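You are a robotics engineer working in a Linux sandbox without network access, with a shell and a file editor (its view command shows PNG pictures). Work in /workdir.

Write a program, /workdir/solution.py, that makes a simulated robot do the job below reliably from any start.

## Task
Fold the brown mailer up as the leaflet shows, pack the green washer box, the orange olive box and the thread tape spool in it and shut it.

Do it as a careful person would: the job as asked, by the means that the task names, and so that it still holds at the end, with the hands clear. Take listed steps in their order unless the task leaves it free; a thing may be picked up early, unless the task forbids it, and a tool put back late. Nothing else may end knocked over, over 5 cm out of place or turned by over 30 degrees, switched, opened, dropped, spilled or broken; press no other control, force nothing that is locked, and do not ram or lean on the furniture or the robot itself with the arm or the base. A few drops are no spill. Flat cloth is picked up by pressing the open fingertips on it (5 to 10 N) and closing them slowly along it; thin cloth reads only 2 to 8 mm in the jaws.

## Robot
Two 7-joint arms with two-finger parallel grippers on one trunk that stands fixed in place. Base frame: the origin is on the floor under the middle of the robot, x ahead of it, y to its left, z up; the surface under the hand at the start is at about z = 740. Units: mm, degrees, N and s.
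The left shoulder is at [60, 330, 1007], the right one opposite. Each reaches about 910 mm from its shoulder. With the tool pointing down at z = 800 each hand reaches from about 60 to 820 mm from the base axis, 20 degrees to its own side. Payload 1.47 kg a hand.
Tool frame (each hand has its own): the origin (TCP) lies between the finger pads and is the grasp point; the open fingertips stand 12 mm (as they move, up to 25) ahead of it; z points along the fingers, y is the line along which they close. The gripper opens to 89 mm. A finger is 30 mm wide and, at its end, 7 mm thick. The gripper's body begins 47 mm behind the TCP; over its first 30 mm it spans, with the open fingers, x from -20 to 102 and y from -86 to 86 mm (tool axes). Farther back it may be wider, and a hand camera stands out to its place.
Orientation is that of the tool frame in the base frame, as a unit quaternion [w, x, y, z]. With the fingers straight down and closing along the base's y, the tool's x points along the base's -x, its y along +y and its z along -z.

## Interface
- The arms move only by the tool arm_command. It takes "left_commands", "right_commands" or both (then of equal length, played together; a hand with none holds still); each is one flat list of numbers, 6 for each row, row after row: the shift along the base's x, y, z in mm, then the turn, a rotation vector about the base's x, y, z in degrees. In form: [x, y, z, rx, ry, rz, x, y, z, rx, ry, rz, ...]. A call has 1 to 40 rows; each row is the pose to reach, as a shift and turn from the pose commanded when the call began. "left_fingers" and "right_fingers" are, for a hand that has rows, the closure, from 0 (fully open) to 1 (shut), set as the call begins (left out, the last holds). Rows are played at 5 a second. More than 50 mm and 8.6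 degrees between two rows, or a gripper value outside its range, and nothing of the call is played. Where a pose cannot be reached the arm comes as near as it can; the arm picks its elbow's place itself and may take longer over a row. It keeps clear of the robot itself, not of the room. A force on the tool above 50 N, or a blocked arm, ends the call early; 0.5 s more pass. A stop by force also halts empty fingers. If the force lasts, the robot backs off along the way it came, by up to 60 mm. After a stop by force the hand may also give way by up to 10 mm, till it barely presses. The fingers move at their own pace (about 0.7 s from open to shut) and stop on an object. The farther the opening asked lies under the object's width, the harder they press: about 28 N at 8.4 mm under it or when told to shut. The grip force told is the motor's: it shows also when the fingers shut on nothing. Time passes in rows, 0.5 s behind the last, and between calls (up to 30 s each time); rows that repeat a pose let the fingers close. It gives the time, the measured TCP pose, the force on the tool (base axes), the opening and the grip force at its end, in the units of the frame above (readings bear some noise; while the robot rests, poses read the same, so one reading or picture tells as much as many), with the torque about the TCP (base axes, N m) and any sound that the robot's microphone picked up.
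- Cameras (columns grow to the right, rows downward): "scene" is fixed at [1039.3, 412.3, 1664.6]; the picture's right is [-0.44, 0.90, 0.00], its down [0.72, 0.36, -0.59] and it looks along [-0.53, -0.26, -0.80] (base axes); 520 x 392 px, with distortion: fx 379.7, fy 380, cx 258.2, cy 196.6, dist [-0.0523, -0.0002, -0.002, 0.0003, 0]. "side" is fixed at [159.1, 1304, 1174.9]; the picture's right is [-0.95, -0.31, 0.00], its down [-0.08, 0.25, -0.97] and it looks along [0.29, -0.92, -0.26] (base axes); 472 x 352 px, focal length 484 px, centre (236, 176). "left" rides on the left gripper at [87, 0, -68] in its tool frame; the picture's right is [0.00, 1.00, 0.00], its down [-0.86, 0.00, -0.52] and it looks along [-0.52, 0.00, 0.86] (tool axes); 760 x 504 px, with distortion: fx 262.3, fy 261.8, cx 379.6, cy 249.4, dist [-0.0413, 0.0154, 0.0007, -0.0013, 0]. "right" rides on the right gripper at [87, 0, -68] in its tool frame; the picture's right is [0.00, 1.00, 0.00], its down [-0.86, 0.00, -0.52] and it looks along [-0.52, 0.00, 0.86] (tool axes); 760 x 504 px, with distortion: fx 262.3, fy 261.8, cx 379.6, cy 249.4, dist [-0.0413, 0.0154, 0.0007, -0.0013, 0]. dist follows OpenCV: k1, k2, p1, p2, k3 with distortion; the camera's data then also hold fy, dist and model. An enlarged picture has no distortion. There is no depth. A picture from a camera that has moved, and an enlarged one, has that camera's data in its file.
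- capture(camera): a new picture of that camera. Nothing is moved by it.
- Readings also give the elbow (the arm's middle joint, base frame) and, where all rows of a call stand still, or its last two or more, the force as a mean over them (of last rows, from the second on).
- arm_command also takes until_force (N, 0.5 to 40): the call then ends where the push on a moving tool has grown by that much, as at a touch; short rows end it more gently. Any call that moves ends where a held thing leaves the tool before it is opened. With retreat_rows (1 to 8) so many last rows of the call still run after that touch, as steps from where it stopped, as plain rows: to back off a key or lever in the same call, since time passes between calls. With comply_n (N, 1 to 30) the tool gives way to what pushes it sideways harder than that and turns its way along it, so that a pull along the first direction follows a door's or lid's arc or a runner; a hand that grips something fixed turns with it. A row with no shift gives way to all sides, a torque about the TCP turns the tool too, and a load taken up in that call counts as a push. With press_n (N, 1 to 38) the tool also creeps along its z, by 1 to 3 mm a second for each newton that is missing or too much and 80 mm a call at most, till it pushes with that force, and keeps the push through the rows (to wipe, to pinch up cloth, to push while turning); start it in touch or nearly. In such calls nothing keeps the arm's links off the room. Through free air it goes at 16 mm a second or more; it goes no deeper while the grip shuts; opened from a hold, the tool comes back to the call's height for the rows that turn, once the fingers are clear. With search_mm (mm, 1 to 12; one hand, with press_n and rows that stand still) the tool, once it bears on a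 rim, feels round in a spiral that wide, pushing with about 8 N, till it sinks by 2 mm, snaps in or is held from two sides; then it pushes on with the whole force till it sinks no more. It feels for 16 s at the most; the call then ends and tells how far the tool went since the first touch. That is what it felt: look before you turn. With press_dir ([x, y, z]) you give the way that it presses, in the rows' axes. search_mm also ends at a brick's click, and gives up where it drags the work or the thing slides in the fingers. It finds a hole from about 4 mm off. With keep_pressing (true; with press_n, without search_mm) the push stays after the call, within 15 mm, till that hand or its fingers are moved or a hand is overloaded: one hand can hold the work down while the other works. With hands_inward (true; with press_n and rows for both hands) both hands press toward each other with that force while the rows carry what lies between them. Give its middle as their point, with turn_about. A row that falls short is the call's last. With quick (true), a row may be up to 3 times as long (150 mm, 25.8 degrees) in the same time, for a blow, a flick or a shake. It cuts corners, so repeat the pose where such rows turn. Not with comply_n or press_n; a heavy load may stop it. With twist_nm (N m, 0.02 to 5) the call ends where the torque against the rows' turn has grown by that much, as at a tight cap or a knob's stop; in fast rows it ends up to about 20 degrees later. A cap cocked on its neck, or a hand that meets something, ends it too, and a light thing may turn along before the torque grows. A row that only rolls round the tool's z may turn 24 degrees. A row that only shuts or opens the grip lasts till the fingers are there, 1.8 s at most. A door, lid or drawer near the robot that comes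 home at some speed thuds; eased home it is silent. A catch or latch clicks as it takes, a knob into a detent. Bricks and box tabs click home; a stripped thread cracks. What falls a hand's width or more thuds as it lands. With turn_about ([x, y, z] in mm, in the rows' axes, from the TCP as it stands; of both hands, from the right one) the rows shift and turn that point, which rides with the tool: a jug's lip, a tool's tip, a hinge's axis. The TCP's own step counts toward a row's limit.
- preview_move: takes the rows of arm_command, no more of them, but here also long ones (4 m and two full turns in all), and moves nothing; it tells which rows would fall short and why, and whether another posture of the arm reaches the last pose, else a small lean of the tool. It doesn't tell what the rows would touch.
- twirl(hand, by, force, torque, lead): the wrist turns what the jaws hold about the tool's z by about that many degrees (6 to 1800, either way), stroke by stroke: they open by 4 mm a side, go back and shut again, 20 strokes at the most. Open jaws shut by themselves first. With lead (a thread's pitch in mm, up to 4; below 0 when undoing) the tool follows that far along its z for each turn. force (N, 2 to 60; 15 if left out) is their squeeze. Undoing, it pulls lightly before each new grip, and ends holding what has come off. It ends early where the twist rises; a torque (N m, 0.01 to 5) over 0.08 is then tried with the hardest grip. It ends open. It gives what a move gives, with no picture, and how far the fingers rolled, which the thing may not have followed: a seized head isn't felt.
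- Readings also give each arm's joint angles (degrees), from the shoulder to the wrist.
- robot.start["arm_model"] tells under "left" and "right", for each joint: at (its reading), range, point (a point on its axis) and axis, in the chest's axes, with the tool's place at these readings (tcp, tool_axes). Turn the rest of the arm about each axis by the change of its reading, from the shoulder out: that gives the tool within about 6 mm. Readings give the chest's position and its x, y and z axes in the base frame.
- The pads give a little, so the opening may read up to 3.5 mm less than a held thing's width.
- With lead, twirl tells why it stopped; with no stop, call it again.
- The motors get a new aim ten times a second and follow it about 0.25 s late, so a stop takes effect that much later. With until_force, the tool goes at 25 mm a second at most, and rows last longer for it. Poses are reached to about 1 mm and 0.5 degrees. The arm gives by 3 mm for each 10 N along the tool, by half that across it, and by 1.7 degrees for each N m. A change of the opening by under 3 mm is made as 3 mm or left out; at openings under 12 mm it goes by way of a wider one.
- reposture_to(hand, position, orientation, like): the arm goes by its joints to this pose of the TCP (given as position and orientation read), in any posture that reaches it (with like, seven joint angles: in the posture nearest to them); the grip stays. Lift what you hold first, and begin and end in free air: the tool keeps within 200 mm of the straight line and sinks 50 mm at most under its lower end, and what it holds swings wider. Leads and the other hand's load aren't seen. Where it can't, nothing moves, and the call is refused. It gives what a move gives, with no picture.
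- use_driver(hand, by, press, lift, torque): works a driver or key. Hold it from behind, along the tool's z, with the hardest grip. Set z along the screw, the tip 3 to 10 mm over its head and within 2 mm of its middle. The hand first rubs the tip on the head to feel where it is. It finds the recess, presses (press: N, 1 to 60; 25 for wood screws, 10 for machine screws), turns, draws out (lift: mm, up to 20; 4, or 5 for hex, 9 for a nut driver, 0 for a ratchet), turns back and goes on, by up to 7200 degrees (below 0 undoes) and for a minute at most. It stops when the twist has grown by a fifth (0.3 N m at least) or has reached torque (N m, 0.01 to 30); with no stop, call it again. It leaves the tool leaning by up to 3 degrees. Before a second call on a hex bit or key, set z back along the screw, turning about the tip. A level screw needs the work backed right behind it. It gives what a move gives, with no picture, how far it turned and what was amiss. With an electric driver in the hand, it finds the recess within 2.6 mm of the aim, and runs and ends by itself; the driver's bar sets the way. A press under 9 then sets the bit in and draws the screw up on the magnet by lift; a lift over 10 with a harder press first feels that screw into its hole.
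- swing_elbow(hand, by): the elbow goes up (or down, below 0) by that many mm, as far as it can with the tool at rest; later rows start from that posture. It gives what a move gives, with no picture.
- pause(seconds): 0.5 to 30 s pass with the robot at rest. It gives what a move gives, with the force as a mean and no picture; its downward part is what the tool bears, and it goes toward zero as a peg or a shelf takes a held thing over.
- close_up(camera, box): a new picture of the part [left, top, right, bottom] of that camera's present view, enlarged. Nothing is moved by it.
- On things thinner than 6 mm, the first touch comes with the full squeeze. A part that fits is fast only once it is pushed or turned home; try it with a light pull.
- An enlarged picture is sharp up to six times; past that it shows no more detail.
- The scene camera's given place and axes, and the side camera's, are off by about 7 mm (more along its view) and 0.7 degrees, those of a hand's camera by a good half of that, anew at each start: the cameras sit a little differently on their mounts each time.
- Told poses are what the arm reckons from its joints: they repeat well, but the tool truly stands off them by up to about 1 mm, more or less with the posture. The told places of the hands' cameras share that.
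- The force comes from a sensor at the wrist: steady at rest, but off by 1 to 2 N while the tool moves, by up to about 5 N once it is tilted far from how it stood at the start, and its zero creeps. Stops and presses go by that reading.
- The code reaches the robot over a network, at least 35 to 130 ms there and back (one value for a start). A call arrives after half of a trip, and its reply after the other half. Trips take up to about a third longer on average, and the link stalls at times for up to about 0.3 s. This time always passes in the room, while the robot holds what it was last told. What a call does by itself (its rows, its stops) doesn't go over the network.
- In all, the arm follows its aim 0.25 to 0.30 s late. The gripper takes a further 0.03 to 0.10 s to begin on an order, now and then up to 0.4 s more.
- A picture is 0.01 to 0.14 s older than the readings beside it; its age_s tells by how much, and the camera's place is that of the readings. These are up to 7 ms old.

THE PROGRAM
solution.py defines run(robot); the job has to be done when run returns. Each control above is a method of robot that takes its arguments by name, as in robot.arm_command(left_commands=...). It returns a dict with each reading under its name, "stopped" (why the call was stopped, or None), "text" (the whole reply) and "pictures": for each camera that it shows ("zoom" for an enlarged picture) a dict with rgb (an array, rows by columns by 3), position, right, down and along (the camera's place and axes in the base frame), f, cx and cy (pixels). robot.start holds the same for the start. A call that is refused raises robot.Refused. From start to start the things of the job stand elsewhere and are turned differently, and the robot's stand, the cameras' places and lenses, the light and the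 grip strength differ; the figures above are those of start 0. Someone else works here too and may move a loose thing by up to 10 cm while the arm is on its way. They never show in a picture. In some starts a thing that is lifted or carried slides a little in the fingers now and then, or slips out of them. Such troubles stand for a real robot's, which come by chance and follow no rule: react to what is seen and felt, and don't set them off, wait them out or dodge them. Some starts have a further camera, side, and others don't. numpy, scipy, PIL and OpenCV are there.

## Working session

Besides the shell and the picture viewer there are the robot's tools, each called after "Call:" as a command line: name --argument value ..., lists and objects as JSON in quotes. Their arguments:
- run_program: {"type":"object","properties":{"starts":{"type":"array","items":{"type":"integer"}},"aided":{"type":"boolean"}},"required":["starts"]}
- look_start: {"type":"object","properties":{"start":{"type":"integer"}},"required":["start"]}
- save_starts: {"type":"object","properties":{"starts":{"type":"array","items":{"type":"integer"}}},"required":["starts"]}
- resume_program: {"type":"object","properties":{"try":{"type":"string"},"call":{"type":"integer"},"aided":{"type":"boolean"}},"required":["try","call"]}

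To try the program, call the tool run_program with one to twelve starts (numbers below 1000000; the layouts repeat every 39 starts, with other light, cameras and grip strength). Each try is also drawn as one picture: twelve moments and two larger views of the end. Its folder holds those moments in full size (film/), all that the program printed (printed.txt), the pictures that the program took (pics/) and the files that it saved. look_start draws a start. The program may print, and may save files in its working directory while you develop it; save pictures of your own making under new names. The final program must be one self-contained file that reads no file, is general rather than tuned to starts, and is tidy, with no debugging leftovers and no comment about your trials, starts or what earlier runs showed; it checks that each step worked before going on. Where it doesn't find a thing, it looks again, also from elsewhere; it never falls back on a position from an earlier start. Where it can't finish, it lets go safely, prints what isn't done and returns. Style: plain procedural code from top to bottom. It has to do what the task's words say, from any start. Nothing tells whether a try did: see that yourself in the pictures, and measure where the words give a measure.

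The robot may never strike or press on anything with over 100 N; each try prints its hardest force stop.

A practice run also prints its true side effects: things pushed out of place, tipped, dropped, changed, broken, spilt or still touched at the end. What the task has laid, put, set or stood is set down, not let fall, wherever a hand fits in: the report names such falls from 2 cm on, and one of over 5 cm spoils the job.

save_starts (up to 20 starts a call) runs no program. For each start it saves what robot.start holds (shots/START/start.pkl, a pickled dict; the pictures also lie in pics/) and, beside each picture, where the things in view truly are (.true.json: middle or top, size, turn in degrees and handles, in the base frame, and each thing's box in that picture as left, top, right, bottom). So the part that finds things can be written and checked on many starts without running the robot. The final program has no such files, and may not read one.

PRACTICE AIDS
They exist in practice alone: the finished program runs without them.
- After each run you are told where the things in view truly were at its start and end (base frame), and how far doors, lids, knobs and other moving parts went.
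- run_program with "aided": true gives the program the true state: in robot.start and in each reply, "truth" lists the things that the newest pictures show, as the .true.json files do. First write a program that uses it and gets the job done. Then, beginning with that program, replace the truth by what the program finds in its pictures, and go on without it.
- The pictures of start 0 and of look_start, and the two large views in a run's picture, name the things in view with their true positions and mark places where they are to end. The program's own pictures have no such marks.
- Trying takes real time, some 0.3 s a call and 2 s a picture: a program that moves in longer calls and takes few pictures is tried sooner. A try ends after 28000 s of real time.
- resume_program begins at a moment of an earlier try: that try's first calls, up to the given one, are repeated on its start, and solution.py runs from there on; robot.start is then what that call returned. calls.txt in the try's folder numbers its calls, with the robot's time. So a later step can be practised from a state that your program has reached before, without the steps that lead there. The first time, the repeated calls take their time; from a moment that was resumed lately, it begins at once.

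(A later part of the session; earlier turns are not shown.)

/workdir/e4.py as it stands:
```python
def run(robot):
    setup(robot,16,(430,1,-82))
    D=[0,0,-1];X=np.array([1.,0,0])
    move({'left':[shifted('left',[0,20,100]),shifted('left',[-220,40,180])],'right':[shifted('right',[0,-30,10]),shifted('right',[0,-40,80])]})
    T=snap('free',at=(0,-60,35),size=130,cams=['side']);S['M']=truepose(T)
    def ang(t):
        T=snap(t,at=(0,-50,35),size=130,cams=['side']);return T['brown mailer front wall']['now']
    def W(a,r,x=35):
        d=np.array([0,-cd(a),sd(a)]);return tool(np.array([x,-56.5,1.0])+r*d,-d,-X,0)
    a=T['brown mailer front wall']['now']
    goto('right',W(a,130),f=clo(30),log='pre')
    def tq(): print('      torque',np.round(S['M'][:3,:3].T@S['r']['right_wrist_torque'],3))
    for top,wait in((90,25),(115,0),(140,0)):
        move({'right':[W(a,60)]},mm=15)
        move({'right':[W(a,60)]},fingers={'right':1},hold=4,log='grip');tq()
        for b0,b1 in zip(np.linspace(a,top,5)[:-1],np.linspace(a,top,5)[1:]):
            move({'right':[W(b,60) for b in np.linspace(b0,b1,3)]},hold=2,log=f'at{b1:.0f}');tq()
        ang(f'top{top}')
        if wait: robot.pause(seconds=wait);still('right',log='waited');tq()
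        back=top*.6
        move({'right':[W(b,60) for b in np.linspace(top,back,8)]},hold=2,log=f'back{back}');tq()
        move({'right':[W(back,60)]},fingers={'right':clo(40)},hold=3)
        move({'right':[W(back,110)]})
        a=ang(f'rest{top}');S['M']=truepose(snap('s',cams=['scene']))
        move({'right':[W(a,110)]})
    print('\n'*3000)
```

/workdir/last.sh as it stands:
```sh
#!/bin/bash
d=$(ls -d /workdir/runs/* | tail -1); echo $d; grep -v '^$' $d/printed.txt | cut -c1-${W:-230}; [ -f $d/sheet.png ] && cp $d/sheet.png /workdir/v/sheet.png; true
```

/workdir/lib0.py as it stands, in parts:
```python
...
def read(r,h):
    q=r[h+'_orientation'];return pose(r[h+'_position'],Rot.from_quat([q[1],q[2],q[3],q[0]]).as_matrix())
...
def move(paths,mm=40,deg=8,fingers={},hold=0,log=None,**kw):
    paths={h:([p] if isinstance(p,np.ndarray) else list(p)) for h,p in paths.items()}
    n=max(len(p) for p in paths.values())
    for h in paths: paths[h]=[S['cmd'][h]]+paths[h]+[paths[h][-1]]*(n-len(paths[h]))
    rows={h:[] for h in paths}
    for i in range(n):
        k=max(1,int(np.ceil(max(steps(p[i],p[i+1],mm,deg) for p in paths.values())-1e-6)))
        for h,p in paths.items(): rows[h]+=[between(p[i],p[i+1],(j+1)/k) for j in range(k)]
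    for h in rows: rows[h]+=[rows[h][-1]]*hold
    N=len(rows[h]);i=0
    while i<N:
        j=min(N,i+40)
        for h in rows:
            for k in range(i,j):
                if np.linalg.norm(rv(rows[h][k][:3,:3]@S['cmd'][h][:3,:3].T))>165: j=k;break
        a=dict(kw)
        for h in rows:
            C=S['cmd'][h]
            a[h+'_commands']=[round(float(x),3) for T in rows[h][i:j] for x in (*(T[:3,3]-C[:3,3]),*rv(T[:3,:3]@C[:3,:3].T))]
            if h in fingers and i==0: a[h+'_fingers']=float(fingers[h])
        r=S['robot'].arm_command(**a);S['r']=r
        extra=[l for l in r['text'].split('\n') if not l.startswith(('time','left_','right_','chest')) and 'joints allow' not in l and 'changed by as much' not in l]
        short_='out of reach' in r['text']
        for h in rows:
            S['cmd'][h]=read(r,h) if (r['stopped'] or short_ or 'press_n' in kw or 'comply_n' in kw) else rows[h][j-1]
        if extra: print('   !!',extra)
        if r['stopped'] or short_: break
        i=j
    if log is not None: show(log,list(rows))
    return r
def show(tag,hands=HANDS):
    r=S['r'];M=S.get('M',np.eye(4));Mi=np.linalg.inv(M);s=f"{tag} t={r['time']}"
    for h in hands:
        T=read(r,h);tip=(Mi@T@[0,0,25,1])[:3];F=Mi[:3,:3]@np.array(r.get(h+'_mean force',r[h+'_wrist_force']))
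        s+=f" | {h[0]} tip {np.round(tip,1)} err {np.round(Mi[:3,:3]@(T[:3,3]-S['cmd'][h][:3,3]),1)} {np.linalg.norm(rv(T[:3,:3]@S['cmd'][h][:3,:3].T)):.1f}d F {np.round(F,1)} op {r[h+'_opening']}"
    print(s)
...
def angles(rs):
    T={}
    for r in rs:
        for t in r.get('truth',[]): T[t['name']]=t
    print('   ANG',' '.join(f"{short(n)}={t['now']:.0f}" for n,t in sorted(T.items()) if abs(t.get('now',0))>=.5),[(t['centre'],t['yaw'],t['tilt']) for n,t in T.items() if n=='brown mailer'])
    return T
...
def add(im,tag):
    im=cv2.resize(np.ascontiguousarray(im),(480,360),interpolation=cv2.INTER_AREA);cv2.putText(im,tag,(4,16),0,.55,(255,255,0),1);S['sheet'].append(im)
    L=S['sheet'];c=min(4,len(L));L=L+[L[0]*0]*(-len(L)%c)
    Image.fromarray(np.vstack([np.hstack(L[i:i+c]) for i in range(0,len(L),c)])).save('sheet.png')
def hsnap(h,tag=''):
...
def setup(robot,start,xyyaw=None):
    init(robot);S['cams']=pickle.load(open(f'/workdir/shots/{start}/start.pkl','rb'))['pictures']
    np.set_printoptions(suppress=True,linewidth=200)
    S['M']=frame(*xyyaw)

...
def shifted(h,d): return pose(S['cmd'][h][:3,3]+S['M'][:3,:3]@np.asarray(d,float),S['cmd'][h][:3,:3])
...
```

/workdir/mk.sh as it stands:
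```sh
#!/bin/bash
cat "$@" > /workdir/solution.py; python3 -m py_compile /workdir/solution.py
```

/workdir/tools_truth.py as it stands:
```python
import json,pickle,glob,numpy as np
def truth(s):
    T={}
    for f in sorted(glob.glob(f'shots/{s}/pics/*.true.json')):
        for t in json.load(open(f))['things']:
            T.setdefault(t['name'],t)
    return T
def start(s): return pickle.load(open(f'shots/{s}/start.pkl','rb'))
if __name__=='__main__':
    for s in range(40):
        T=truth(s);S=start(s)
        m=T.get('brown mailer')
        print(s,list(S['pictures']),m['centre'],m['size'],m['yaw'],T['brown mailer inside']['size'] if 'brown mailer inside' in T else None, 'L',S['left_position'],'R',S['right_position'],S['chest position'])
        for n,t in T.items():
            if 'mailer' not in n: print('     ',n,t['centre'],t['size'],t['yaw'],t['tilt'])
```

Call:
resume_program --try "013_start16" --call 54 --aided true

```text
start 16: the program ran to its end; ended at 199 s after 45 calls; force stops 0; side effects: none; picture: runs/014_start16/film.png
truly, at the start (base frame, mm): brown mailer middle [484.0, 11.0, 741.0], turned -81.0 degrees; green washer box middle [501.0, 378.0, 748.0], turned 117.0 degrees; brown mailer inside top [488.0, 11.0, 743.0], turned -81.0 degrees; orange olive box middle [654.0, 259.0, 748.0], turned 175.0 degrees; thread tape spool middle [534.0, -312.0, 748.0], turned 70.0 degrees; brown mailer right front ear middle [414.0, -118.0, 741.0], turned to -0.0 degrees (shut 90.0, open 0.0); brown mailer front wall middle [394.0, -4.0, 741.0], turned to 0.0 degrees (shut 90.0, open 0.0); brown mailer right outer wall middle [505.0, -116.0, 741.0], turned to -0.0 degrees (shut 90.0, open 0.0); brown mailer left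 inner wall middle [451.0, 211.0, 741.0], turned to 0.0 degrees (shut 90.0, open 0.0); brown mailer left wall top middle [457.0, 174.0, 741.0], turned to 0.0 degrees (shut 90.0, open 0.0); brown mailer right wall top middle [511.0, -153.0, 741.0], turned to 0.0 degrees (shut 90.0, open 0.0); brown mailer left outer wall middle [463.0, 137.0, 741.0], turned to -0.0 degrees (shut 90.0, open 0.0); brown mailer left front ear middle [376.0, 109.0, 741.0], turned to -0.0 degrees (shut 90.0, open 0.0); brown mailer right inner wall middle [517.0, -190.0, 741.0], turned to 0.0 degrees (shut 90.0, open 0.0); brown mailer left back ear middle [553.0, 139.0, 741.0], turned to 0.0 degrees (shut 90.0, open 0.0); brown mailer right back ear middle [591.0, -88.0, 741.0], turned to 0.0 degrees (shut 90.0, open 0.0)
truly, at the end (base frame, mm): brown mailer middle [458.0, 6.0, 742.0], turned -81.0 degrees; green washer box middle [501.0, 378.0, 748.0], turned 117.0 degrees; brown mailer inside top [462.0, 6.0, 743.0], turned -81.0 degrees; orange olive box middle [654.0, 259.0, 748.0], turned 175.0 degrees; thread tape spool middle [534.0, -312.0, 748.0], turned 70.0 degrees; brown mailer front wall middle [384.0, -6.0, 770.0], turned to 55.5 degrees (shut 90.0, open 0.0); brown mailer right front ear middle [402.0, -120.0, 769.0], turned to 0.0 degrees (shut 90.0, open 0.0); brown mailer back wall middle [548.0, 20.0, 742.0], turned to -0.0 degrees (shut 90.0, open 0.0); brown mailer left front ear middle [366.0, 107.0, 769.0], turned to 0.1 degrees (shut 90.0, open 0.0); brown mailer left outer wall middle [438.0, 132.0, 742.0], turned to 0.0 degrees (shut 90.0, open 0.0); brown mailer right outer wall middle [479.0, -121.0, 742.0], turned to 0.1 degrees (shut 90.0, open 0.0);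 brown mailer left back ear middle [529.0, 134.0, 742.0], turned to 0.5 degrees (shut 90.0, open 0.0); brown mailer right back ear middle [565.0, -94.0, 742.0], turned to 0.5 degrees (shut 90.0, open 0.0); brown mailer left wall top middle [432.0, 169.0, 742.0], turned to -0.0 degrees (shut 90.0, open 0.0); brown mailer right wall top middle [485.0, -158.0, 742.0], turned to -0.0 degrees (shut 90.0, open 0.0); brown mailer lid middle [637.0, 34.0, 742.0], turned to 0.1 degrees (shut 90.0, open 0.0)
truly, parts that move: brown mailer right front ear turns from 90 (shut) to 0 (open) degrees: -0 at the start, -0 to -0 on the way, 0 at the end; brown mailer front wall turns from 90 (shut) to 0 (open) degrees: 0 at the start, 0 to 98.6 on the way, 55.5 at the end; brown mailer right outer wall turns from 90 (shut) to 0 (open) degrees: -0 at the start, -0 to 0.6 on the way, 0.1 at the end; brown mailer left inner wall turns from 90 (shut) to 0 (open) degrees: 0 at the start, 0 to 0 on the way, 0 at the end; brown mailer left wall top turns from 90 (shut) to 0 (open) degrees: 0 at the start, 0 to 0 on the way, -0 at the end; brown mailer right wall top turns from 90 (shut) to 0 (open) degrees: 0 at the start, 0 to 0 on the way, -0 at the end; brown mailer left outer wall turns from 90 (shut) to 0 (open) degrees: -0 at the start, -0 to 0.4 on the way, 0 at the end; brown mailer left front ear turns from 90 (shut) to 0 (open) degrees: -0 at the start, -0 to 0.1 on the way, 0.1 at the end
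```

```bash
cd /workdir; ./last.sh
```

```text
/workdir/runs/014_start16
   !! ['stopped in row 3 (left hand): the held thing left the tool; the commanded pose is now the measured one']
   ANG frwa=51 [([428.0, 2.0, 741.0], -82.0, 0)]
pre t=117.7 | r tip [  35.1 -122.9   82.4] err [ 0.  -0.1 -0. ] 0.2d F [-0.1 -0.1  0.4] op 60.0
   q [59.6, -13.9, -0.9, 161.0, -80.4, 30.1, 32.6] want [ 59. -14.   0. 161. -80.  30.  32.]
grip t=122.5 | r tip [ 35.3 -78.8  28.1] err [ 0.3 -0.2 -0.1] 0.2d F [ 0.1 -0.4  0.7] op 2.9
      torque [-0.028  0.014  0.02 ]
at61 t=124.1 | r tip [ 35.  -73.7  31.6] err [-0. -0.  0.] 0.2d F [-0.3 -0.5  0.7] op 2.9
      torque [0.041 0.004 0.03 ]
at70 t=125.8 | r tip [ 35.  -68.6  34.3] err [ 0.1 -0.5  0.3] 0.4d F [-0.  -0.1  0.8] op 2.9
      torque [0.068 0.051 0.01 ]
at80 t=127.4 | r tip [ 34.6 -62.8  36.1] err [-0.3 -0.4  0.6] 0.2d F [ 0.2 -0.1  1.1] op 2.9
      torque [ 0.167 -0.033 -0.01 ]
at90 t=129.1 | r tip [ 34.5 -56.7  36.8] err [-0.5 -0.4  0.8] 0.4d F [ 0.2 -0.4  1.2] op 2.9
      torque [ 0.171 -0.074 -0.03 ]
   ANG bawa=1 frwa=89 [([428.0, 3.0, 742.0], -82.0, 1)]
waited t=156.2 | r tip [ 34.6 -56.8  36.8] err [-0.4 -0.4  0.8] 0.3d F [ 0.  -0.   1.3] op 2.9
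      torque [ 0.121 -0.077  0.07 ]
back54.0 t=158.8 | r tip [ 34.8 -77.2  29.6] err [-0.1 -0.2  0.3] 0.1d F [ 0.3 -0.1  0.9] op 2.9
      torque [-0.017  0.023 -0.01 ]
   ANG frwa=51 [([428.0, 2.0, 742.0], -82.0, 0)]
   ANG frwa=51 [([428.0, 2.0, 742.0], -82.0, 0)]
grip t=167.0 | r tip [ 34.5 -78.2  28.3] err [-0.4  0.2  0.1] 0.2d F [ 0.1 -0.5  0.7] op 2.9
      torque [ 0.006 -0.031  0.01 ]
at67 t=168.7 | r tip [ 35.  -70.2  33.3] err [-0.  -0.1  0.1] 0.2d F [-0.4 -0.4  1. ] op 2.9
      torque [0.114 0.025 0.03 ]
at83 t=170.3 | r tip [ 34.6 -60.6  36.3] err [-0.4  0.2  0.5] 0.2d F [0.4 0.  1.2] op 2.9
      torque [ 0.088  0.129 -0.03 ]
at99 t=172.0 | r tip [ 35.7 -52.4  35.9] err [ 1.  -1.8  0.3] 1.0d F [ 4.3 -6.3  4.1] op 2.9
      torque [ 0.815  0.271 -0.14 ]
   !! ['right hand out of reach, approached as far as the arm can: row 2 (row 2: the arm would meet the other arm; short by 7.0 mm and 7.0 degrees)']
at115 t=173.1 | r tip [ 35.1 -52.1  36.1] err [0. 0. 0.] 0.0d F [ 4.7 -8.   4.7] op 2.9
      torque [ 1.044  0.32  -0.11 ]
   ANG frwa=98 [([427.0, 1.0, 742.0], -82.0, 0)]
   !! ['right hand out of reach, approached as far as the arm can: row 1 (row 1: the arm would meet the other arm; short by 6.0 mm and 5.0 degrees)']
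back69.0 t=174.8 | r tip [ 35.2 -52.2  35.8] err [0. 0. 0.] 0.0d F [ 4.2 -7.8  4.9] op 2.9
      torque [ 1.034  0.322 -0.09 ]
   ANG frwa=56 [([443.0, 2.0, 742.0], -82.0, 0)]
   ANG frwa=56 [([443.0, 2.0, 742.0], -82.0, 0)]
grip t=184.3 | r tip [ 35.  -74.2  28.9] err [-0.3  2.5 -0.7] 1.3d F [-0.1 -0.2  0.8] op 2.9
      torque [ 0.042  0.014 -0.02 ]
at77 t=186.4 | r tip [ 34.5 -62.6  35. ] err [-0.8  2.4  0. ] 1.3d F [ 0.2 -0.4  0.8] op 2.9
      torque [ 0.116  0.105 -0.01 ]
at98 t=188.5 | r tip [ 32.9 -55.8  37.1] err [-2.1 -5.5  1.6] 3.4d F [  2.8 -14.1   7.9] op 2.9
      torque [1.499 0.38  0.09 ]
   !! ['right hand out of reach, approached as far as the arm can: row 2 (row 2: the arm would meet the other arm; short by 5.0 mm and 5.0 degrees)']
at119 t=189.5 | r tip [ 32.9 -55.8  37.1] err [0. 0. 0.] 0.0d F [  2.7 -14.    8.1] op 2.9
      torque [1.464 0.345 0.08 ]
   !! ['right hand out of reach, approached as far as the arm can: row 1 (row 1: the arm would meet the other arm; short by 7.0 mm and 6.0 degrees)']
at140 t=190.4 | r tip [ 32.9 -55.8  37.1] err [0. 0. 0.] 0.0d F [  2.9 -14.4   7.9] op 2.9
      torque [1.497 0.361 0.09 ]
   ANG bawa=1 frwa=93 Lbaea=0 Rbaea=0 Rouwa=0 [([440.0, 4.0, 744.0], -81.0, 1)]
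   !! ['right hand out of reach, approached as far as the arm can: row 1 (row 1: the arm would meet the other arm; short by 8.0 mm and 8.0 degrees)']
back84.0 t=192.4 | r tip [ 32.9 -55.7  37.1] err [0. 0. 0.] 0.0d F [  2.7 -14.3   7.9] op 2.9
      torque [1.504 0.339 0.08 ]
   ANG frwa=56 Lbaea=0 Rbaea=0 [([458.0, 6.0, 742.0], -81.0, 0)]
   ANG frwa=56 Lbaea=0 Rbaea=0 [([458.0, 6.0, 742.0], -81.0, 0)]
```

```bash
cd /workdir
python3 - <<'E'
s=open('e4.py').read()
s=s.replace("    move({'left':[shifted('left',[0,20,100])","    move({'left':shifted('left',[0,0,20])})\n    move({'left':[shifted('left',[0,20,100])").replace("(90,25),(115,0),(140,0)","(105,0),(120,0),(140,0)")
open('e4.py','w').write(s)
E
./mk.sh lib0.py e4.py
```

```text
(no output)
```

Call:
resume_program --try "013_start16" --call 54 --aided true

```text
start 16: the program ran to its end; ended at 181 s after 44 calls; force stops 0; side effects: none; picture: runs/015_start16/film.png
truly, at the start (base frame, mm): brown mailer middle [484.0, 11.0, 741.0], turned -81.0 degrees; green washer box middle [501.0, 378.0, 748.0], turned 117.0 degrees; brown mailer inside top [488.0, 11.0, 743.0], turned -81.0 degrees; orange olive box middle [654.0, 259.0, 748.0], turned 175.0 degrees; thread tape spool middle [534.0, -312.0, 748.0], turned 70.0 degrees; brown mailer right front ear middle [414.0, -118.0, 741.0], turned to -0.0 degrees (shut 90.0, open 0.0); brown mailer front wall middle [394.0, -4.0, 741.0], turned to 0.0 degrees (shut 90.0, open 0.0); brown mailer right outer wall middle [505.0, -116.0, 741.0], turned to -0.0 degrees (shut 90.0, open 0.0); brown mailer left inner wall middle [451.0, 211.0, 741.0], turned to 0.0 degrees (shut 90.0, open 0.0); brown mailer left wall top middle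 [457.0, 174.0, 741.0], turned to 0.0 degrees (shut 90.0, open 0.0); brown mailer right wall top middle [511.0, -153.0, 741.0], turned to 0.0 degrees (shut 90.0, open 0.0); brown mailer left outer wall middle [463.0, 137.0, 741.0], turned to -0.0 degrees (shut 90.0, open 0.0); brown mailer left front ear middle [376.0, 109.0, 741.0], turned to -0.0 degrees (shut 90.0, open 0.0); brown mailer right inner wall middle [517.0, -190.0, 741.0], turned to 0.0 degrees (shut 90.0, open 0.0); brown mailer left back ear middle [553.0, 139.0, 741.0], turned to 0.0 degrees (shut 90.0, open 0.0); brown mailer right back ear middle [591.0, -88.0, 741.0], turned to 0.0 degrees (shut 90.0, open 0.0)
truly, at the end (base frame, mm): brown mailer middle [425.0, -1.0, 742.0], turned -83.0 degrees; green washer box middle [501.0, 378.0, 748.0], turned 117.0 degrees; brown mailer inside top [429.0, 0.0, 743.0], turned -83.0 degrees; orange olive box middle [654.0, 259.0, 748.0], turned 175.0 degrees; thread tape spool middle [534.0, -312.0, 748.0], turned 70.0 degrees; brown mailer front wall middle [362.0, -8.0, 775.0], turned to 77.2 degrees (shut 90.0, open 0.0); brown mailer right front ear middle [375.0, -123.0, 774.0], turned to -1.0 degrees (shut 90.0, open 0.0); brown mailer right outer wall middle [441.0, -128.0, 742.0], turned to 0.2 degrees (shut 90.0, open 0.0); brown mailer left front ear middle [348.0, 106.0, 774.0], turned to -1.0 degrees (shut 90.0, open 0.0); brown mailer right wall top middle [445.0, -165.0, 742.0], turned to 0.0 degrees (shut 90.0, open 0.0); brown mailer back wall middle [516.0, 10.0, 741.0], turned to -0.0 degrees (shut 90.0, open 0.0); brown mailer left inner wall middle [401.0, 201.0, 742.0], turned to 0.0 degrees (shut 90.0, open 0.0); brown mailer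 left outer wall middle [410.0, 126.0, 742.0], turned to 0.1 degrees (shut 90.0, open 0.0); brown mailer right inner wall middle [450.0, -202.0, 742.0], turned to -0.0 degrees (shut 90.0, open 0.0); brown mailer left wall top middle [405.0, 164.0, 742.0], turned to 0.1 degrees (shut 90.0, open 0.0); brown mailer right back ear middle [528.0, -104.0, 742.0], turned to 0.3 degrees (shut 90.0, open 0.0)
truly, parts that move: brown mailer right front ear turns from 90 (shut) to 0 (open) degrees: -0 at the start, -4.6 to -0 on the way, -1 at the end; brown mailer front wall turns from 90 (shut) to 0 (open) degrees: 0 at the start, 0 to 138.7 on the way, 77.2 at the end; brown mailer right outer wall turns from 90 (shut) to 0 (open) degrees: -0 at the start, -0 to 0.5 on the way, 0.2 at the end; brown mailer left inner wall turns from 90 (shut) to 0 (open) degrees: 0 at the start, 0 to 0 on the way, 0 at the end; brown mailer left wall top turns from 90 (shut) to 0 (open) degrees: 0 at the start, -0.1 to 0.1 on the way, 0.1 at the end; brown mailer right wall top turns from 90 (shut) to 0 (open) degrees: 0 at the start, 0 to 0 on the way, 0 at the end; brown mailer left outer wall turns from 90 (shut) to 0 (open) degrees: -0 at the start, -0 to 0.4 on the way, 0.1 at the end; brown mailer left front ear turns from 90 (shut) to 0 (open) degrees: -0 at the start, -4.5 to 0.1 on the way, -1 at the end
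```

```bash
cd /workdir; ./last.sh
```

```text
/workdir/runs/015_start16
   !! ['stopped in row 1 (left hand): the held thing left the tool; the commanded pose is now the measured one']
   ANG frwa=51 [([426.0, 2.0, 741.0], -83.0, 0)]
pre t=119.6 | r tip [  35.6 -122.7   82.5] err [0.6 0.3 0.2] 0.1d F [-0.1 -0.5  0.6] op 60.0
   q [60.5, -13.9, -0.9, 161.0, -79.3, 30.8, 32.6] want [ 60. -14.   0. 161. -79.  31.  33.]
grip t=124.7 | r tip [ 35.4 -78.4  27.9] err [ 0.4  0.2 -0.1] 0.1d F [-0.2 -0.2  0.9] op 3.1
      torque [ 0.021 -0.073  0.07 ]
at64 t=126.4 | r tip [ 35.6 -71.9  32.4] err [ 0.5 -0.2 -0.2] 0.3d F [-0.1 -0.6  1.1] op 2.9
      torque [ 0.041 -0.076  0.   ]
at78 t=128.0 | r tip [ 35.1 -63.8  35.5] err [ 0.1 -0.1  0.2] 0.3d F [ 0.3 -0.3  1. ] op 2.9
      torque [ 0.115 -0.045  0.03 ]
at91 t=129.7 | r tip [ 34.9 -55.3  36. ] err [-0.1  0.1  0. ] 0.4d F [ 0.4 -0.7  1.4] op 2.9
      torque [ 0.155 -0.05   0.01 ]
at105 t=131.3 | r tip [ 35.5 -47.   35.2] err [0.4 0.4 0.4] 0.3d F [ 0.1 -0.3  1.5] op 2.9
      torque [ 0.147  0.284 -0.01 ]
   ANG frwa=104 [([427.0, 2.0, 742.0], -83.0, 0)]
back63.0 t=134.4 | r tip [ 35.  -72.9  32.4] err [ 0.  -0.5  0.2] 0.2d F [ 0.3 -0.3  0.5] op 2.9
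      torque [ 0.01  -0.001  0.   ]
   ANG frwa=56 [([426.0, 1.0, 742.0], -83.0, 0)]
   ANG frwa=56 [([426.0, 1.0, 742.0], -83.0, 0)]
grip t=143.0 | r tip [ 34.9 -75.8  30.3] err [-0.   0.3  0.2] 0.2d F [-0.1 -0.3  0.9] op 2.9
      torque [-0.046 -0.045  0.03 ]
at72 t=144.6 | r tip [ 35.1 -67.2  34.1] err [ 0.1  0.1 -0.2] 0.1d F [-0.3 -0.1  1. ] op 2.9
      torque [ 0.093 -0.062  0.02 ]
at88 t=146.3 | r tip [ 34.9 -57.1  36. ] err [0.  0.6 0. ] 0.1d F [ 0.2 -0.5  1.2] op 2.9
      torque [ 0.135  0.114 -0.05 ]
at104 t=148.0 | r tip [ 35.3 -47.8  35.4] err [0.4 0.1 0.5] 0.2d F [ 0.2 -0.4  1.6] op 2.9
      torque [0.097 0.21  0.05 ]
at120 t=149.7 | r tip [ 35.  -39.   32.4] err [-0.  -0.   1.1] 0.1d F [ 0.3 -0.2  1.3] op 2.9
      torque [ 0.098  0.058 -0.02 ]
   ANG bawa=1 frwa=119 [([426.0, 1.0, 742.0], -83.0, 1)]
back72.0 t=153.1 | r tip [ 35.3 -67.4  34.5] err [ 0.3 -0.   0.2] 0.2d F [-0.1 -0.4  0.8] op 2.9
      torque [ 0.014 -0.133 -0.03 ]
   ANG frwa=65 [([426.0, -1.0, 742.0], -83.0, 0)]
   ANG frwa=65 [([426.0, -1.0, 742.0], -83.0, 0)]
grip t=162.4 | r tip [ 35.4 -71.3  32.7] err [0.3 0.1 0.1] 0.2d F [-0.2 -0.2  0.8] op 2.9
      torque [ 0.019 -0.012  0.   ]
at84 t=164.5 | r tip [ 35.5 -60.5  36. ] err [ 0.4 -0.2  0.2] 0.2d F [-0.  -0.1  0.9] op 2.9
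      torque [ 0.088 -0.021  0.04 ]
at102 t=166.6 | r tip [ 35.4 -48.7  35.2] err [0.4 0.2 0. ] 0.1d F [0.1 0.  1. ] op 2.9
      torque [ 0.062 -0.068  0.01 ]
at121 t=168.6 | r tip [ 35.3 -38.6  31.2] err [ 0.3 -0.3  0.3] 0.2d F [ 0.1 -0.6  1.4] op 2.9
      torque [ 0.106 -0.043 -0.02 ]
at140 t=170.7 | r tip [ 35.3 -28.9  24.8] err [0.4 0.7 1.4] 0.5d F [ 0.6 -0.9  4. ] op 2.9
      torque [ 0.207  0.046 -0.1  ]
   ANG frwa=139 Lfrea=-4 Rfrea=-5 [([427.0, -1.0, 742.0], -83.0, 0)]
back84.0 t=174.4 | r tip [ 35.2 -60.4  36.3] err [ 0.3 -0.3  0.5] 0.2d F [-0.1 -0.1  0.5] op 2.9
      torque [ 0.057 -0.027  0.03 ]
   ANG frwa=77 Lfrea=-1 Rfrea=-1 [([425.0, -1.0, 742.0], -83.0, 0)]
   ANG frwa=77 Lfrea=-1 Rfrea=-1 [([425.0, -1.0, 742.0], -83.0, 0)]
```

```bash
cd /workdir
python3 -c "
from tools_truth import *
print(set(tuple(truth(s)['brown mailer']['foot_top_z']) for s in range(40)), set(tuple(truth(s)['brown mailer']['size']) for s in range(40)))"
cat > core.py <<'E'
import cv2
import numpy as np
from scipy.spatial.transform import Rotation

HANDS = ('left', 'right')
SIGN = {'left': -1, 'right': 1}
OTHER = {'left': 'right', 'right': 'left'}
X, Y, Z = np.eye(3)
CARD = 3.0

# Each panel: the panel it hangs on, its outward direction and its crease's distance on the flat blank.
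CREASES = {'front wall': ('base', -Y, 56.5), 'back wall': ('base', Y, 56.5),
           'lid': ('back wall', Y, 125.6), 'tuck flap': ('lid', Y, 235.0)}
for side, sign in SIGN.items():
    CREASES.update({f'{side} front ear': ('front wall', sign * X, 90.0),
                    f'{side} back ear': ('back wall', sign * X, 90.0),
                    f'{side} outer wall': ('base', sign * X, 93.3),
                    f'{side} wall top': (f'{side} outer wall', sign * X, 162.4),
                    f'{side} inner wall': (f'{side} wall top', sign * X, 169.1),
                    f'{side} lid wing': ('lid', sign * X, 82.0)})

LINKS = np.array([[0, 0, 0], [0, 0, 0], [0, 0, 293], [52.5, 0, 0], [-77.5, 0, 342.5], [0, 0, 0], [-76, 0, 97], [0, 0, 150]])
LIMITS = np.array([[-175, 175], [-116, 118], [-175, 175], [-3, 181], [-175, 175], [-95, 178], [-175, 175]])

state = {}
aim = {}
fold = {}


class Failed(Exception):
    pass


# ---------------------------------------------------------------- geometry

def sin(a):
    return np.sin(np.radians(a))


def cos(a):
    return np.cos(np.radians(a))


def unit(v):
    return np.asarray(v, float) / np.linalg.norm(v)


def rot(v):
    return cv2.Rodrigues(np.radians(np.asarray(v, float)))[0]


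def rotvec(R):
    return Rotation.from_matrix(R).as_rotvec(degrees=True)


def pose(p, R=np.eye(3)):
    T = np.eye(4)
    T[:3, :3], T[:3, 3] = R, p
    return T


def apply(T, points):
    return np.asarray(points, float) @ T[:3, :3].T + T[:3, 3]


def turn_about(point, v):
    R = rot(v)
    return pose(point - R @ point, R)


def between(A, B, t):
    return pose(A[:3, 3] + (B[:3, 3] - A[:3, 3]) * t, rot(rotvec(B[:3, :3] @ A[:3, :3].T) * t) @ A[:3, :3])


def panel(name, angles={}, mailer=None):
    """Takes flat-blank coordinates of a panel to the base frame."""
    if name == 'base':
        return state['mailer'] if mailer is None else mailer
    parent, out, at = CREASES[name]
    return panel(parent, angles, mailer) @ turn_about(out * at, np.cross(out, Z) * angles.get(name, fold[name]))


def tool(point, z, x, ahead=0.0):
    """The tool pose that points along z, its camera toward x, with the point that far ahead of the TCP."""
    z = unit(z)
    x = unit(x - z * (x @ z))
    return pose(np.asarray(point, float) - ahead * z, np.column_stack([x, np.cross(z, x), z]))


def tips(opening):
    """How far the fingertips stand ahead of the TCP."""
    return 12 + 55 * (np.sqrt(1 - (opening / 110 - 0.15) ** 2) - 0.752)


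def joints_for(hand, T, elbow=0.0, seeds=None):
    """Joint angles that reach a pose, and their margin to the limits."""
    best = None
    for seed in seeds or [[35, 15, elbow, 100, 0, 65, roll] for roll in (0, 120, -120)]:
        q = np.array(seed, float)
        for _ in range(60):
            p, R, axes, points = np.array([60, -330.0 * SIGN[hand], 1007]), np.eye(3), [], []
            for i in range(7):
                p, axis = p + R @ LINKS[i], Y if i % 2 else Z * SIGN[hand]
                axes.append(R @ axis)
                points.append(p)
                R = R @ rot(axis * q[i])
            p = p + R @ LINKS[7]
            error = np.r_[(T[:3, 3] - p) / 300, np.radians(rotvec(T[:3, :3] @ (R * [-1, -1, 1]).T))]
            if np.linalg.norm(error) < 1e-4:
                break
            J = np.hstack([np.cross(axes, p - np.array(points)) / 300, axes]).T
            J[:, 2] = 0
            step = np.degrees(J.T @ np.linalg.solve(J @ J.T + 1e-3 * np.eye(6), error))
            q += step * min(1, 25 / np.abs(step).max())
        q[[0, 4, 6]] = (q[[0, 4, 6]] + 180) % 360 - 180
        margin = min((q - LIMITS[:, 0]).min(), (LIMITS[:, 1] - q).min()) - 1000 * np.linalg.norm(error)
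        if best is None or margin > best[1]:
            best = q, margin
        if margin > 10:
            break
    return best


# ---------------------------------------------------------------- moving

def where(hand):
    w, x, y, z = state['reply'][hand + '_orientation']
    return pose(state['reply'][hand + '_position'], Rotation.from_quat([x, y, z, w]).as_matrix())


def opening(hand):
    return state['reply'][hand + '_opening']


def force(hand):
    reply = state['reply']
    return np.array(reply.get(hand + '_mean force', reply[hand + '_wrist_force']))


def move(paths, mm=40.0, deg=8.0, jaws={}, rest=0, **options):
    """Plays the hands' paths together, that fast a row; jaws are openings. Returns why it stopped, if it did."""
    paths = {h: [aim[h]] + (list(p) if isinstance(p, list) else [p]) for h, p in paths.items()}
    rows = {h: [] for h in paths}
    for i in range(1, max(map(len, paths.values()))):
        legs = {h: (p[min(i, len(p)) - 1], p[min(i, len(p) - 1)]) for h, p in paths.items()}
        count = max(max(np.linalg.norm(B[:3, 3] - A[:3, 3]) / mm, np.linalg.norm(rotvec(B[:3, :3] @ A[:3, :3].T)) / deg, 1)
                    for A, B in legs.values())
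        count = int(np.ceil(count - 1e-6))
        for h, (A, B) in legs.items():
            rows[h] += [between(A, B, (k + 1) / count) for k in range(count)]
    rows = {h: r + r[-1:] * rest for h, r in rows.items()}
    while any(rows.values()):
        count = min([40] + [k for h, r in rows.items() for k, T in enumerate(r)
                            if np.linalg.norm(rotvec(T[:3, :3] @ aim[h][:3, :3].T)) > 165])
        call = {h + '_fingers': float(np.clip(1 - w / 88.8, 0, 1)) for h, w in jaws.items()}
        for h, r in rows.items():
            call[h + '_commands'] = [round(float(v), 3) for T in r[:count]
                                     for v in (*(T[:3, 3] - aim[h][:3, 3]), *rotvec(T[:3, :3] @ aim[h][:3, :3].T))]
        reply = state['reply'] = state['robot'].arm_command(**call, **options)
        why = reply['stopped'] or ('out of reach' if 'out of reach' in reply['text'] else None)
        note(reply)
        for h, r in rows.items():
            aim[h] = where(h) if why or 'press_n' in options else r[:count][-1]
        if why:
            return why
        rows, jaws = {h: r[count:] for h, r in rows.items()}, {}
    return None


def go(paths, **options):
    """A move that has to arrive."""
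    why = move(paths, **options)
    if why and 'left the tool' in why:
        why = move({h: p[-1] if isinstance(p, list) else p for h, p in paths.items()}, **options)
    if why:
        raise Failed(f'a move was cut short: {why}')


def set_jaws(hand, width):
    go({hand: aim[hand]}, jaws={hand: width}, rest=3)


def shifted(hand, shift):
    """The hand's aim, shifted along the mailer's axes."""
    return pose(aim[hand][:3, 3] + state['mailer'][:3, :3] @ np.asarray(shift, float), aim[hand][:3, :3])


def swing_to(hand, T, width=None, elbow=0.0):
    """Goes by the joints to a pose in free air, in a posture that leaves room for what follows."""
    q = np.clip(joints_for(hand, T, elbow)[0], LIMITS[:, 0], LIMITS[:, 1])
    x, y, z, w = Rotation.from_matrix(T[:3, :3]).as_quat().tolist()
    state['reply'] = state['robot'].reposture_to(hand=hand, position=T[:3, 3].tolist(), orientation=[w, x, y, z], like=q.tolist())
    note(state['reply'])
    if state['reply']['stopped']:
        aim[hand] = where(hand)
        raise Failed(f"a swing was cut short: {state['reply']['stopped']}")
    aim[hand] = T
    if width is not None:
        set_jaws(hand, width)


def begin(robot):
    state.update(robot=robot, reply=robot.start)
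    aim.update({h: where(h) for h in HANDS})
    fold.update({name: 0.0 for name in CREASES})
E
cat > dbg.py <<'E'

# ================= debugging helpers (not for the final program)
import pickle
from PIL import Image
SHEET=[]
np.set_printoptions(suppress=True,linewidth=200)
def note(r):
    extra=[l for l in r['text'].split('\n') if not l.startswith(('time','left_','right_','chest')) and 'joints allow' not in l and 'changed by as much' not in l and l.strip()]
    if extra: print('   !!',[e[:150] for e in extra])
def show(tag,hands=HANDS,q=False):
    r=state['reply'];Mi=np.linalg.inv(state['mailer']);s=f"{tag} t={r['time']}"
    for h in ([hands] if isinstance(hands,str) else hands):
        T=where(h);tip=apply(Mi@T,[0,0,tips(opening(h))])
        s+=f" | {h[0]} tip {np.round(tip,1)} err {np.round(Mi[:3,:3]@(T[:3,3]-aim[h][:3,3]),1)} {np.linalg.norm(rotvec(T[:3,:3]@aim[h][:3,:3].T)):.1f}d F {np.round(Mi[:3,:3]@force(h),1)} op {opening(h)}"
        if q: s+=f" q {np.round(r[h+'_joint angles']).astype(int)}"
    print(s)
def dproject(c,P):
    P=np.asarray(P,float)-c['position'];d=P@c['along'];x=P@c['right']/d;y=P@c['down']/d
    return np.stack([c['cx']+c['f']*x,c['cy']+c.get('fy',c['f'])*y],-1)
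def shortname(n): return ''.join(w[0].upper() if w in('left','right') else w[:2] for w in n.split())
def truths(rs,take=False):
    T={}
    for r in rs:
        for t in r.get('truth',[]): T[t['name']]=t
    A={n[13:]:t['now'] for n,t in T.items() if 'now' in t}
    m=T.get('brown mailer')
    print('   ANG',' '.join(f"{shortname(n)}={a:.0f}" for n,a in sorted(A.items()) if abs(a)>=1.5),(m['centre'],m['yaw'],m['tilt']) if m else None)
    if take:
        fold.update(A)
        if m: state['mailer']=truepose(T)
    state['T']=T
    return A
def truepose(T):
    from scipy.optimize import least_squares
    m=T['brown mailer']
    def res(p):
        M=frame(*p);e=list(np.array(m['centre'][:2])-p[:2])+[(p[2]-m['yaw'])*2]
        for n,t in T.items():
            if 'pivot' in t and CREASES[n[13:]][0]=='base':
                _,o,d=CREASES[n[13:]];e+=list(apply(M,o*d)[:2]-t['pivot'][:2])
        return e
    return frame(*least_squares(res,[*m['centre'][:2],m['yaw']]).x)
def add(im,tag):
    im=cv2.resize(np.ascontiguousarray(im),(440,330),interpolation=cv2.INTER_AREA);cv2.putText(im,tag,(4,16),0,.55,(255,255,0),1);SHEET.append(im)
    L=SHEET;c=min(4,len(L));L=L+[L[0]*0]*(-len(L)%c)
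    Image.fromarray(np.vstack([np.hstack(L[i:i+c]) for i in range(0,len(L),c)])).save('sheet.png')
def snap(tag='',at=(0,0,50),size=200,cams=('side',),take=False):
    rs=[]
    for cam in cams:
        if cam in HANDS:
            r=state['robot'].capture(camera=cam);rs.append(r);add(r['pictures'][cam]['rgb'],tag);continue
        c=state['cams'][cam];P=apply(state['mailer'],at);u,v=dproject(c,P);w=size*c['f']/((P-c['position'])@c['along'])
        H,W=c['rgb'].shape[:2]
        r=state['robot'].close_up(camera=cam,box=[float(max(0,u-w)),float(max(0,v-w*.75)),float(min(W,u+w)),float(min(H,v+w*.75))]);rs.append(r)
        add(r['pictures']['zoom']['rgb'],tag)
    print(tag,end='');return truths(rs,take)
def frame(x,y,yaw): return pose([x,y,741.3],rot([0,0,yaw]))
def setup(robot,start,xyyaw):
    begin(robot);state['cams']=pickle.load(open(f'/workdir/shots/{start}/start.pkl','rb'))['pictures'];state['mailer']=frame(*xyyaw)
def run(robot):
    try: exp(robot)
    except (Failed,robot.Refused) as e:
        print('FAILED',e);show('end',q=True);snap('failed',cams=('side','scene'))
    print('\n'*3000)
E
cat > e5.py <<'E'
def exp(robot):
    setup(robot,16,(484,11,-81));M=state['mailer']
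    swing_to('right',M@tool([230,-60,150],-Z,X),60)
    swing_to('left',M@tool([0,90,100],-Z,Y),88.8)
    go({'left':M@tool([0,90,12],-Z,Y,12)})
    move({'left':shifted('left',[0,0,-20])},mm=2,until_force=3);show('touch','left')
    move({'left':aim['left']},rest=8,press_n=15);show('press','left')
    snap('pressed',size=260,take=True)
    for d,a in(((-20,0),0),((-20,0),0),((0,-11),-9),((-32,0),0)):
        c=aim['left'][:3,3];T=pose([*d,0])@turn_about(c,[0,0,a])
        move({'left':T@aim['left']},mm=4,deg=1.5,press_n=15);show('drag','left')
        want=T@state['mailer'];print('   want',np.round(want[:2,3],1),np.round(rotvec(want[:3,:3])[2],1))
        snap('dragged',size=260,take=True)
E
./mk.sh core.py dbg.py e5.py
```

```text
{(740.0, 743.0)} {(186.0, 113.0, 3.0)}
```

Call:
run_program --starts '[16]' --aided true

```text
start 16: the program ran to its end; ended at 28 s after 16 calls; force stops 0; side effects: spares mailer back is still touched; picture: runs/016_start16/film.png
truly, at the start (base frame, mm): brown mailer middle [484.0, 11.0, 741.0], turned -81.0 degrees; green washer box middle [501.0, 378.0, 748.0], turned 117.0 degrees; brown mailer inside top [488.0, 11.0, 743.0], turned -81.0 degrees; orange olive box middle [654.0, 259.0, 748.0], turned 175.0 degrees; thread tape spool middle [534.0, -312.0, 748.0], turned 70.0 degrees; brown mailer right front ear middle [414.0, -118.0, 741.0], turned to -0.0 degrees (shut 90.0, open 0.0); brown mailer front wall middle [394.0, -4.0, 741.0], turned to 0.0 degrees (shut 90.0, open 0.0); brown mailer right outer wall middle [505.0, -116.0, 741.0], turned to -0.0 degrees (shut 90.0, open 0.0); brown mailer left inner wall middle [451.0, 211.0, 741.0], turned to 0.0 degrees (shut 90.0, open 0.0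); brown mailer left wall top middle [457.0, 174.0, 741.0], turned to 0.0 degrees (shut 90.0, open 0.0); brown mailer right wall top middle [511.0, -153.0, 741.0], turned to 0.0 degrees (shut 90.0, open 0.0); brown mailer left outer wall middle [463.0, 137.0, 741.0], turned to -0.0 degrees (shut 90.0, open 0.0); brown mailer left front ear middle [376.0, 109.0, 741.0], turned to -0.0 degrees (shut 90.0, open 0.0); brown mailer right inner wall middle [517.0, -190.0, 741.0], turned to 0.0 degrees (shut 90.0, open 0.0); brown mailer left back ear middle [553.0, 139.0, 741.0], turned to 0.0 degrees (shut 90.0, open 0.0); brown mailer right back ear middle [591.0, -88.0, 741.0], turned to 0.0 degrees (shut 90.0, open 0.0)
truly, at the end (base frame, mm): brown mailer middle [429.0, 0.0, 742.0], turned -81.0 degrees; green washer box middle [501.0, 378.0, 748.0], turned 117.0 degrees; brown mailer inside top [433.0, 1.0, 743.0], turned -81.0 degrees; orange olive box middle [654.0, 259.0, 748.0], turned 175.0 degrees; thread tape spool middle [534.0, -312.0, 748.0], turned 70.0 degrees; brown mailer back wall middle [519.0, 15.0, 741.0], turned to 0.0 degrees (shut 90.0, open 0.0); brown mailer lid middle [607.0, 30.0, 742.0], turned to 0.0 degrees (shut 90.0, open 0.0); brown mailer right back ear middle [536.0, -99.0, 742.0], turned to 0.8 degrees (shut 90.0, open 0.0); brown mailer left back ear middle [499.0, 129.0, 742.0], turned to 1.4 degrees (shut 90.0, open 0.0); brown mailer right lid wing middle [624.0, -77.0, 742.0], turned to 0.4 degrees (shut 90.0, open 0.0); brown mailer left lid wing middle [589.0, 136.0, 742.0], turned to 0.2 degrees (shut 90.0, open 0.0); brown mailer right outer wall middle [450.0, -126.0, 742.0], turned to 0.1 degrees (shut 90.0, open 0.0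); brown mailer left outer wall middle [408.0, 127.0, 742.0], turned to 0.1 degrees (shut 90.0, open 0.0); brown mailer right inner wall middle [462.0, -200.0, 742.0], turned to -0.0 degrees (shut 90.0, open 0.0); brown mailer right wall top middle [456.0, -163.0, 742.0], turned to -0.0 degrees (shut 90.0, open 0.0); brown mailer front wall middle [339.0, -14.0, 742.0], turned to -0.0 degrees (shut 90.0, open 0.0)
truly, parts that move: brown mailer right front ear turns from 90 (shut) to 0 (open) degrees: -0 at the start, -0 to -0 on the way, -0 at the end; brown mailer front wall turns from 90 (shut) to 0 (open) degrees: 0 at the start, 0 to 0 on the way, -0 at the end; brown mailer right outer wall turns from 90 (shut) to 0 (open) degrees: -0 at the start, -0 to 0.2 on the way, 0.1 at the end; brown mailer left inner wall turns from 90 (shut) to 0 (open) degrees: 0 at the start, 0 to 0 on the way, 0 at the end; brown mailer left wall top turns from 90 (shut) to 0 (open) degrees: 0 at the start, 0 to 0 on the way, 0 at the end; brown mailer right wall top turns from 90 (shut) to 0 (open) degrees: 0 at the start, 0 to 0 on the way, -0 at the end; brown mailer left outer wall turns from 90 (shut) to 0 (open) degrees: -0 at the start, -0 to 0.2 on the way, 0.1 at the end; brown mailer left front ear turns from 90 (shut) to 0 (open) degrees: -0 at the start, -0 to -0 on the way, -0 at the end
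```

```bash
cd /workdir; ./last.sh
```

```text
/workdir/runs/016_start16
touch t=16.3 | l tip [ 0.1 90.1  2.2] err [0. 0. 0.] 0.0d F [-0.3 -0.5  0.8] op 88.8
press t=18.8 | l tip [ 1.6 91.2  1.8] err [0. 0. 0.] 0.0d F [-3.1 -4.2 13.6] op 89.2
pressed   ANG  ([485.0, 10.0, 742.0], -81.0, 0)
drag t=20.8 | l tip [-1.9 76.8  1.5] err [0. 0. 0.] 0.0d F [ 0.2  5.8 13.5] op 90.5
   want [465.3  10. ] -80.7
dragged   ANG  ([473.0, 8.0, 742.0], -80.0, 0)
drag t=22.7 | l tip [-4.2 69.3  0.3] err [0. 0. 0.] 0.0d F [ 0.2  5.4 12.3] op 91.2
   want [452.8   8.1] -80.0
dragged   ANG  ([455.0, 7.0, 742.0], -80.0, 0)
drag t=24.9 | l tip [ 5.5 83.3 -0.5] err [0. 0. 0.] 0.0d F [-4.8  1.2 13.7] op 91.2
   want [453.    9.6] -88.9
dragged   ANG  ([454.0, 5.0, 742.0], -81.0, 0)
drag t=27.7 | l tip [ 0.9 55.3 -1.5] err [0. 0. 0.] 0.0d F [-0.3  5.5 12.9] op 91.6
   want [422.   5.] -80.9
dragged   ANG  ([429.0, 0.0, 742.0], -81.0, 0)
```

```bash
cd /workdir
cat > e5.py <<'E'
def exp(robot):
    setup(robot,16,(484,11,-81));M=state['mailer']
    swing_to('right',M@tool([200,0,100],-Z,X),50)
    swing_to('left',M@tool([-200,0,100],-Z,-X),50)
    def down(h,p,z,x,N):
        go({h:M@tool(np.array([*p,40]),z,x,tips(50))})
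        go({h:M@tool(np.array([*p,18]),z,x,tips(50))})
        move({h:shifted(h,[0,0,-20])},mm=2,until_force=3);show('touch',h)
        move({h:aim[h]},rest=8,press_n=N,press_dir=[0,0,-1],keep_pressing=True);show('press',h)
    down('left',(-40,0),-Z,-X,30)
    for lean in(0,30,42):
        z=np.array([-sin(lean),0,-cos(lean)])
        down('right',(200,0),z,-X if lean else X,8)
        for d in (-8,-8,16):
            move({'right':shifted('right',[d,0,0])},mm=2,press_n=8,press_dir=[0,0,-1]);show(f'slide{lean}')
        snap('slid',size=260)
        go({'right':shifted('right',[0,0,80])})
        if not lean: swing_to('right',M@tool([200,0,100],[-.5,0,-1],-X))
E
./mk.sh core.py dbg.py e5.py
```

```text
(no output)
```

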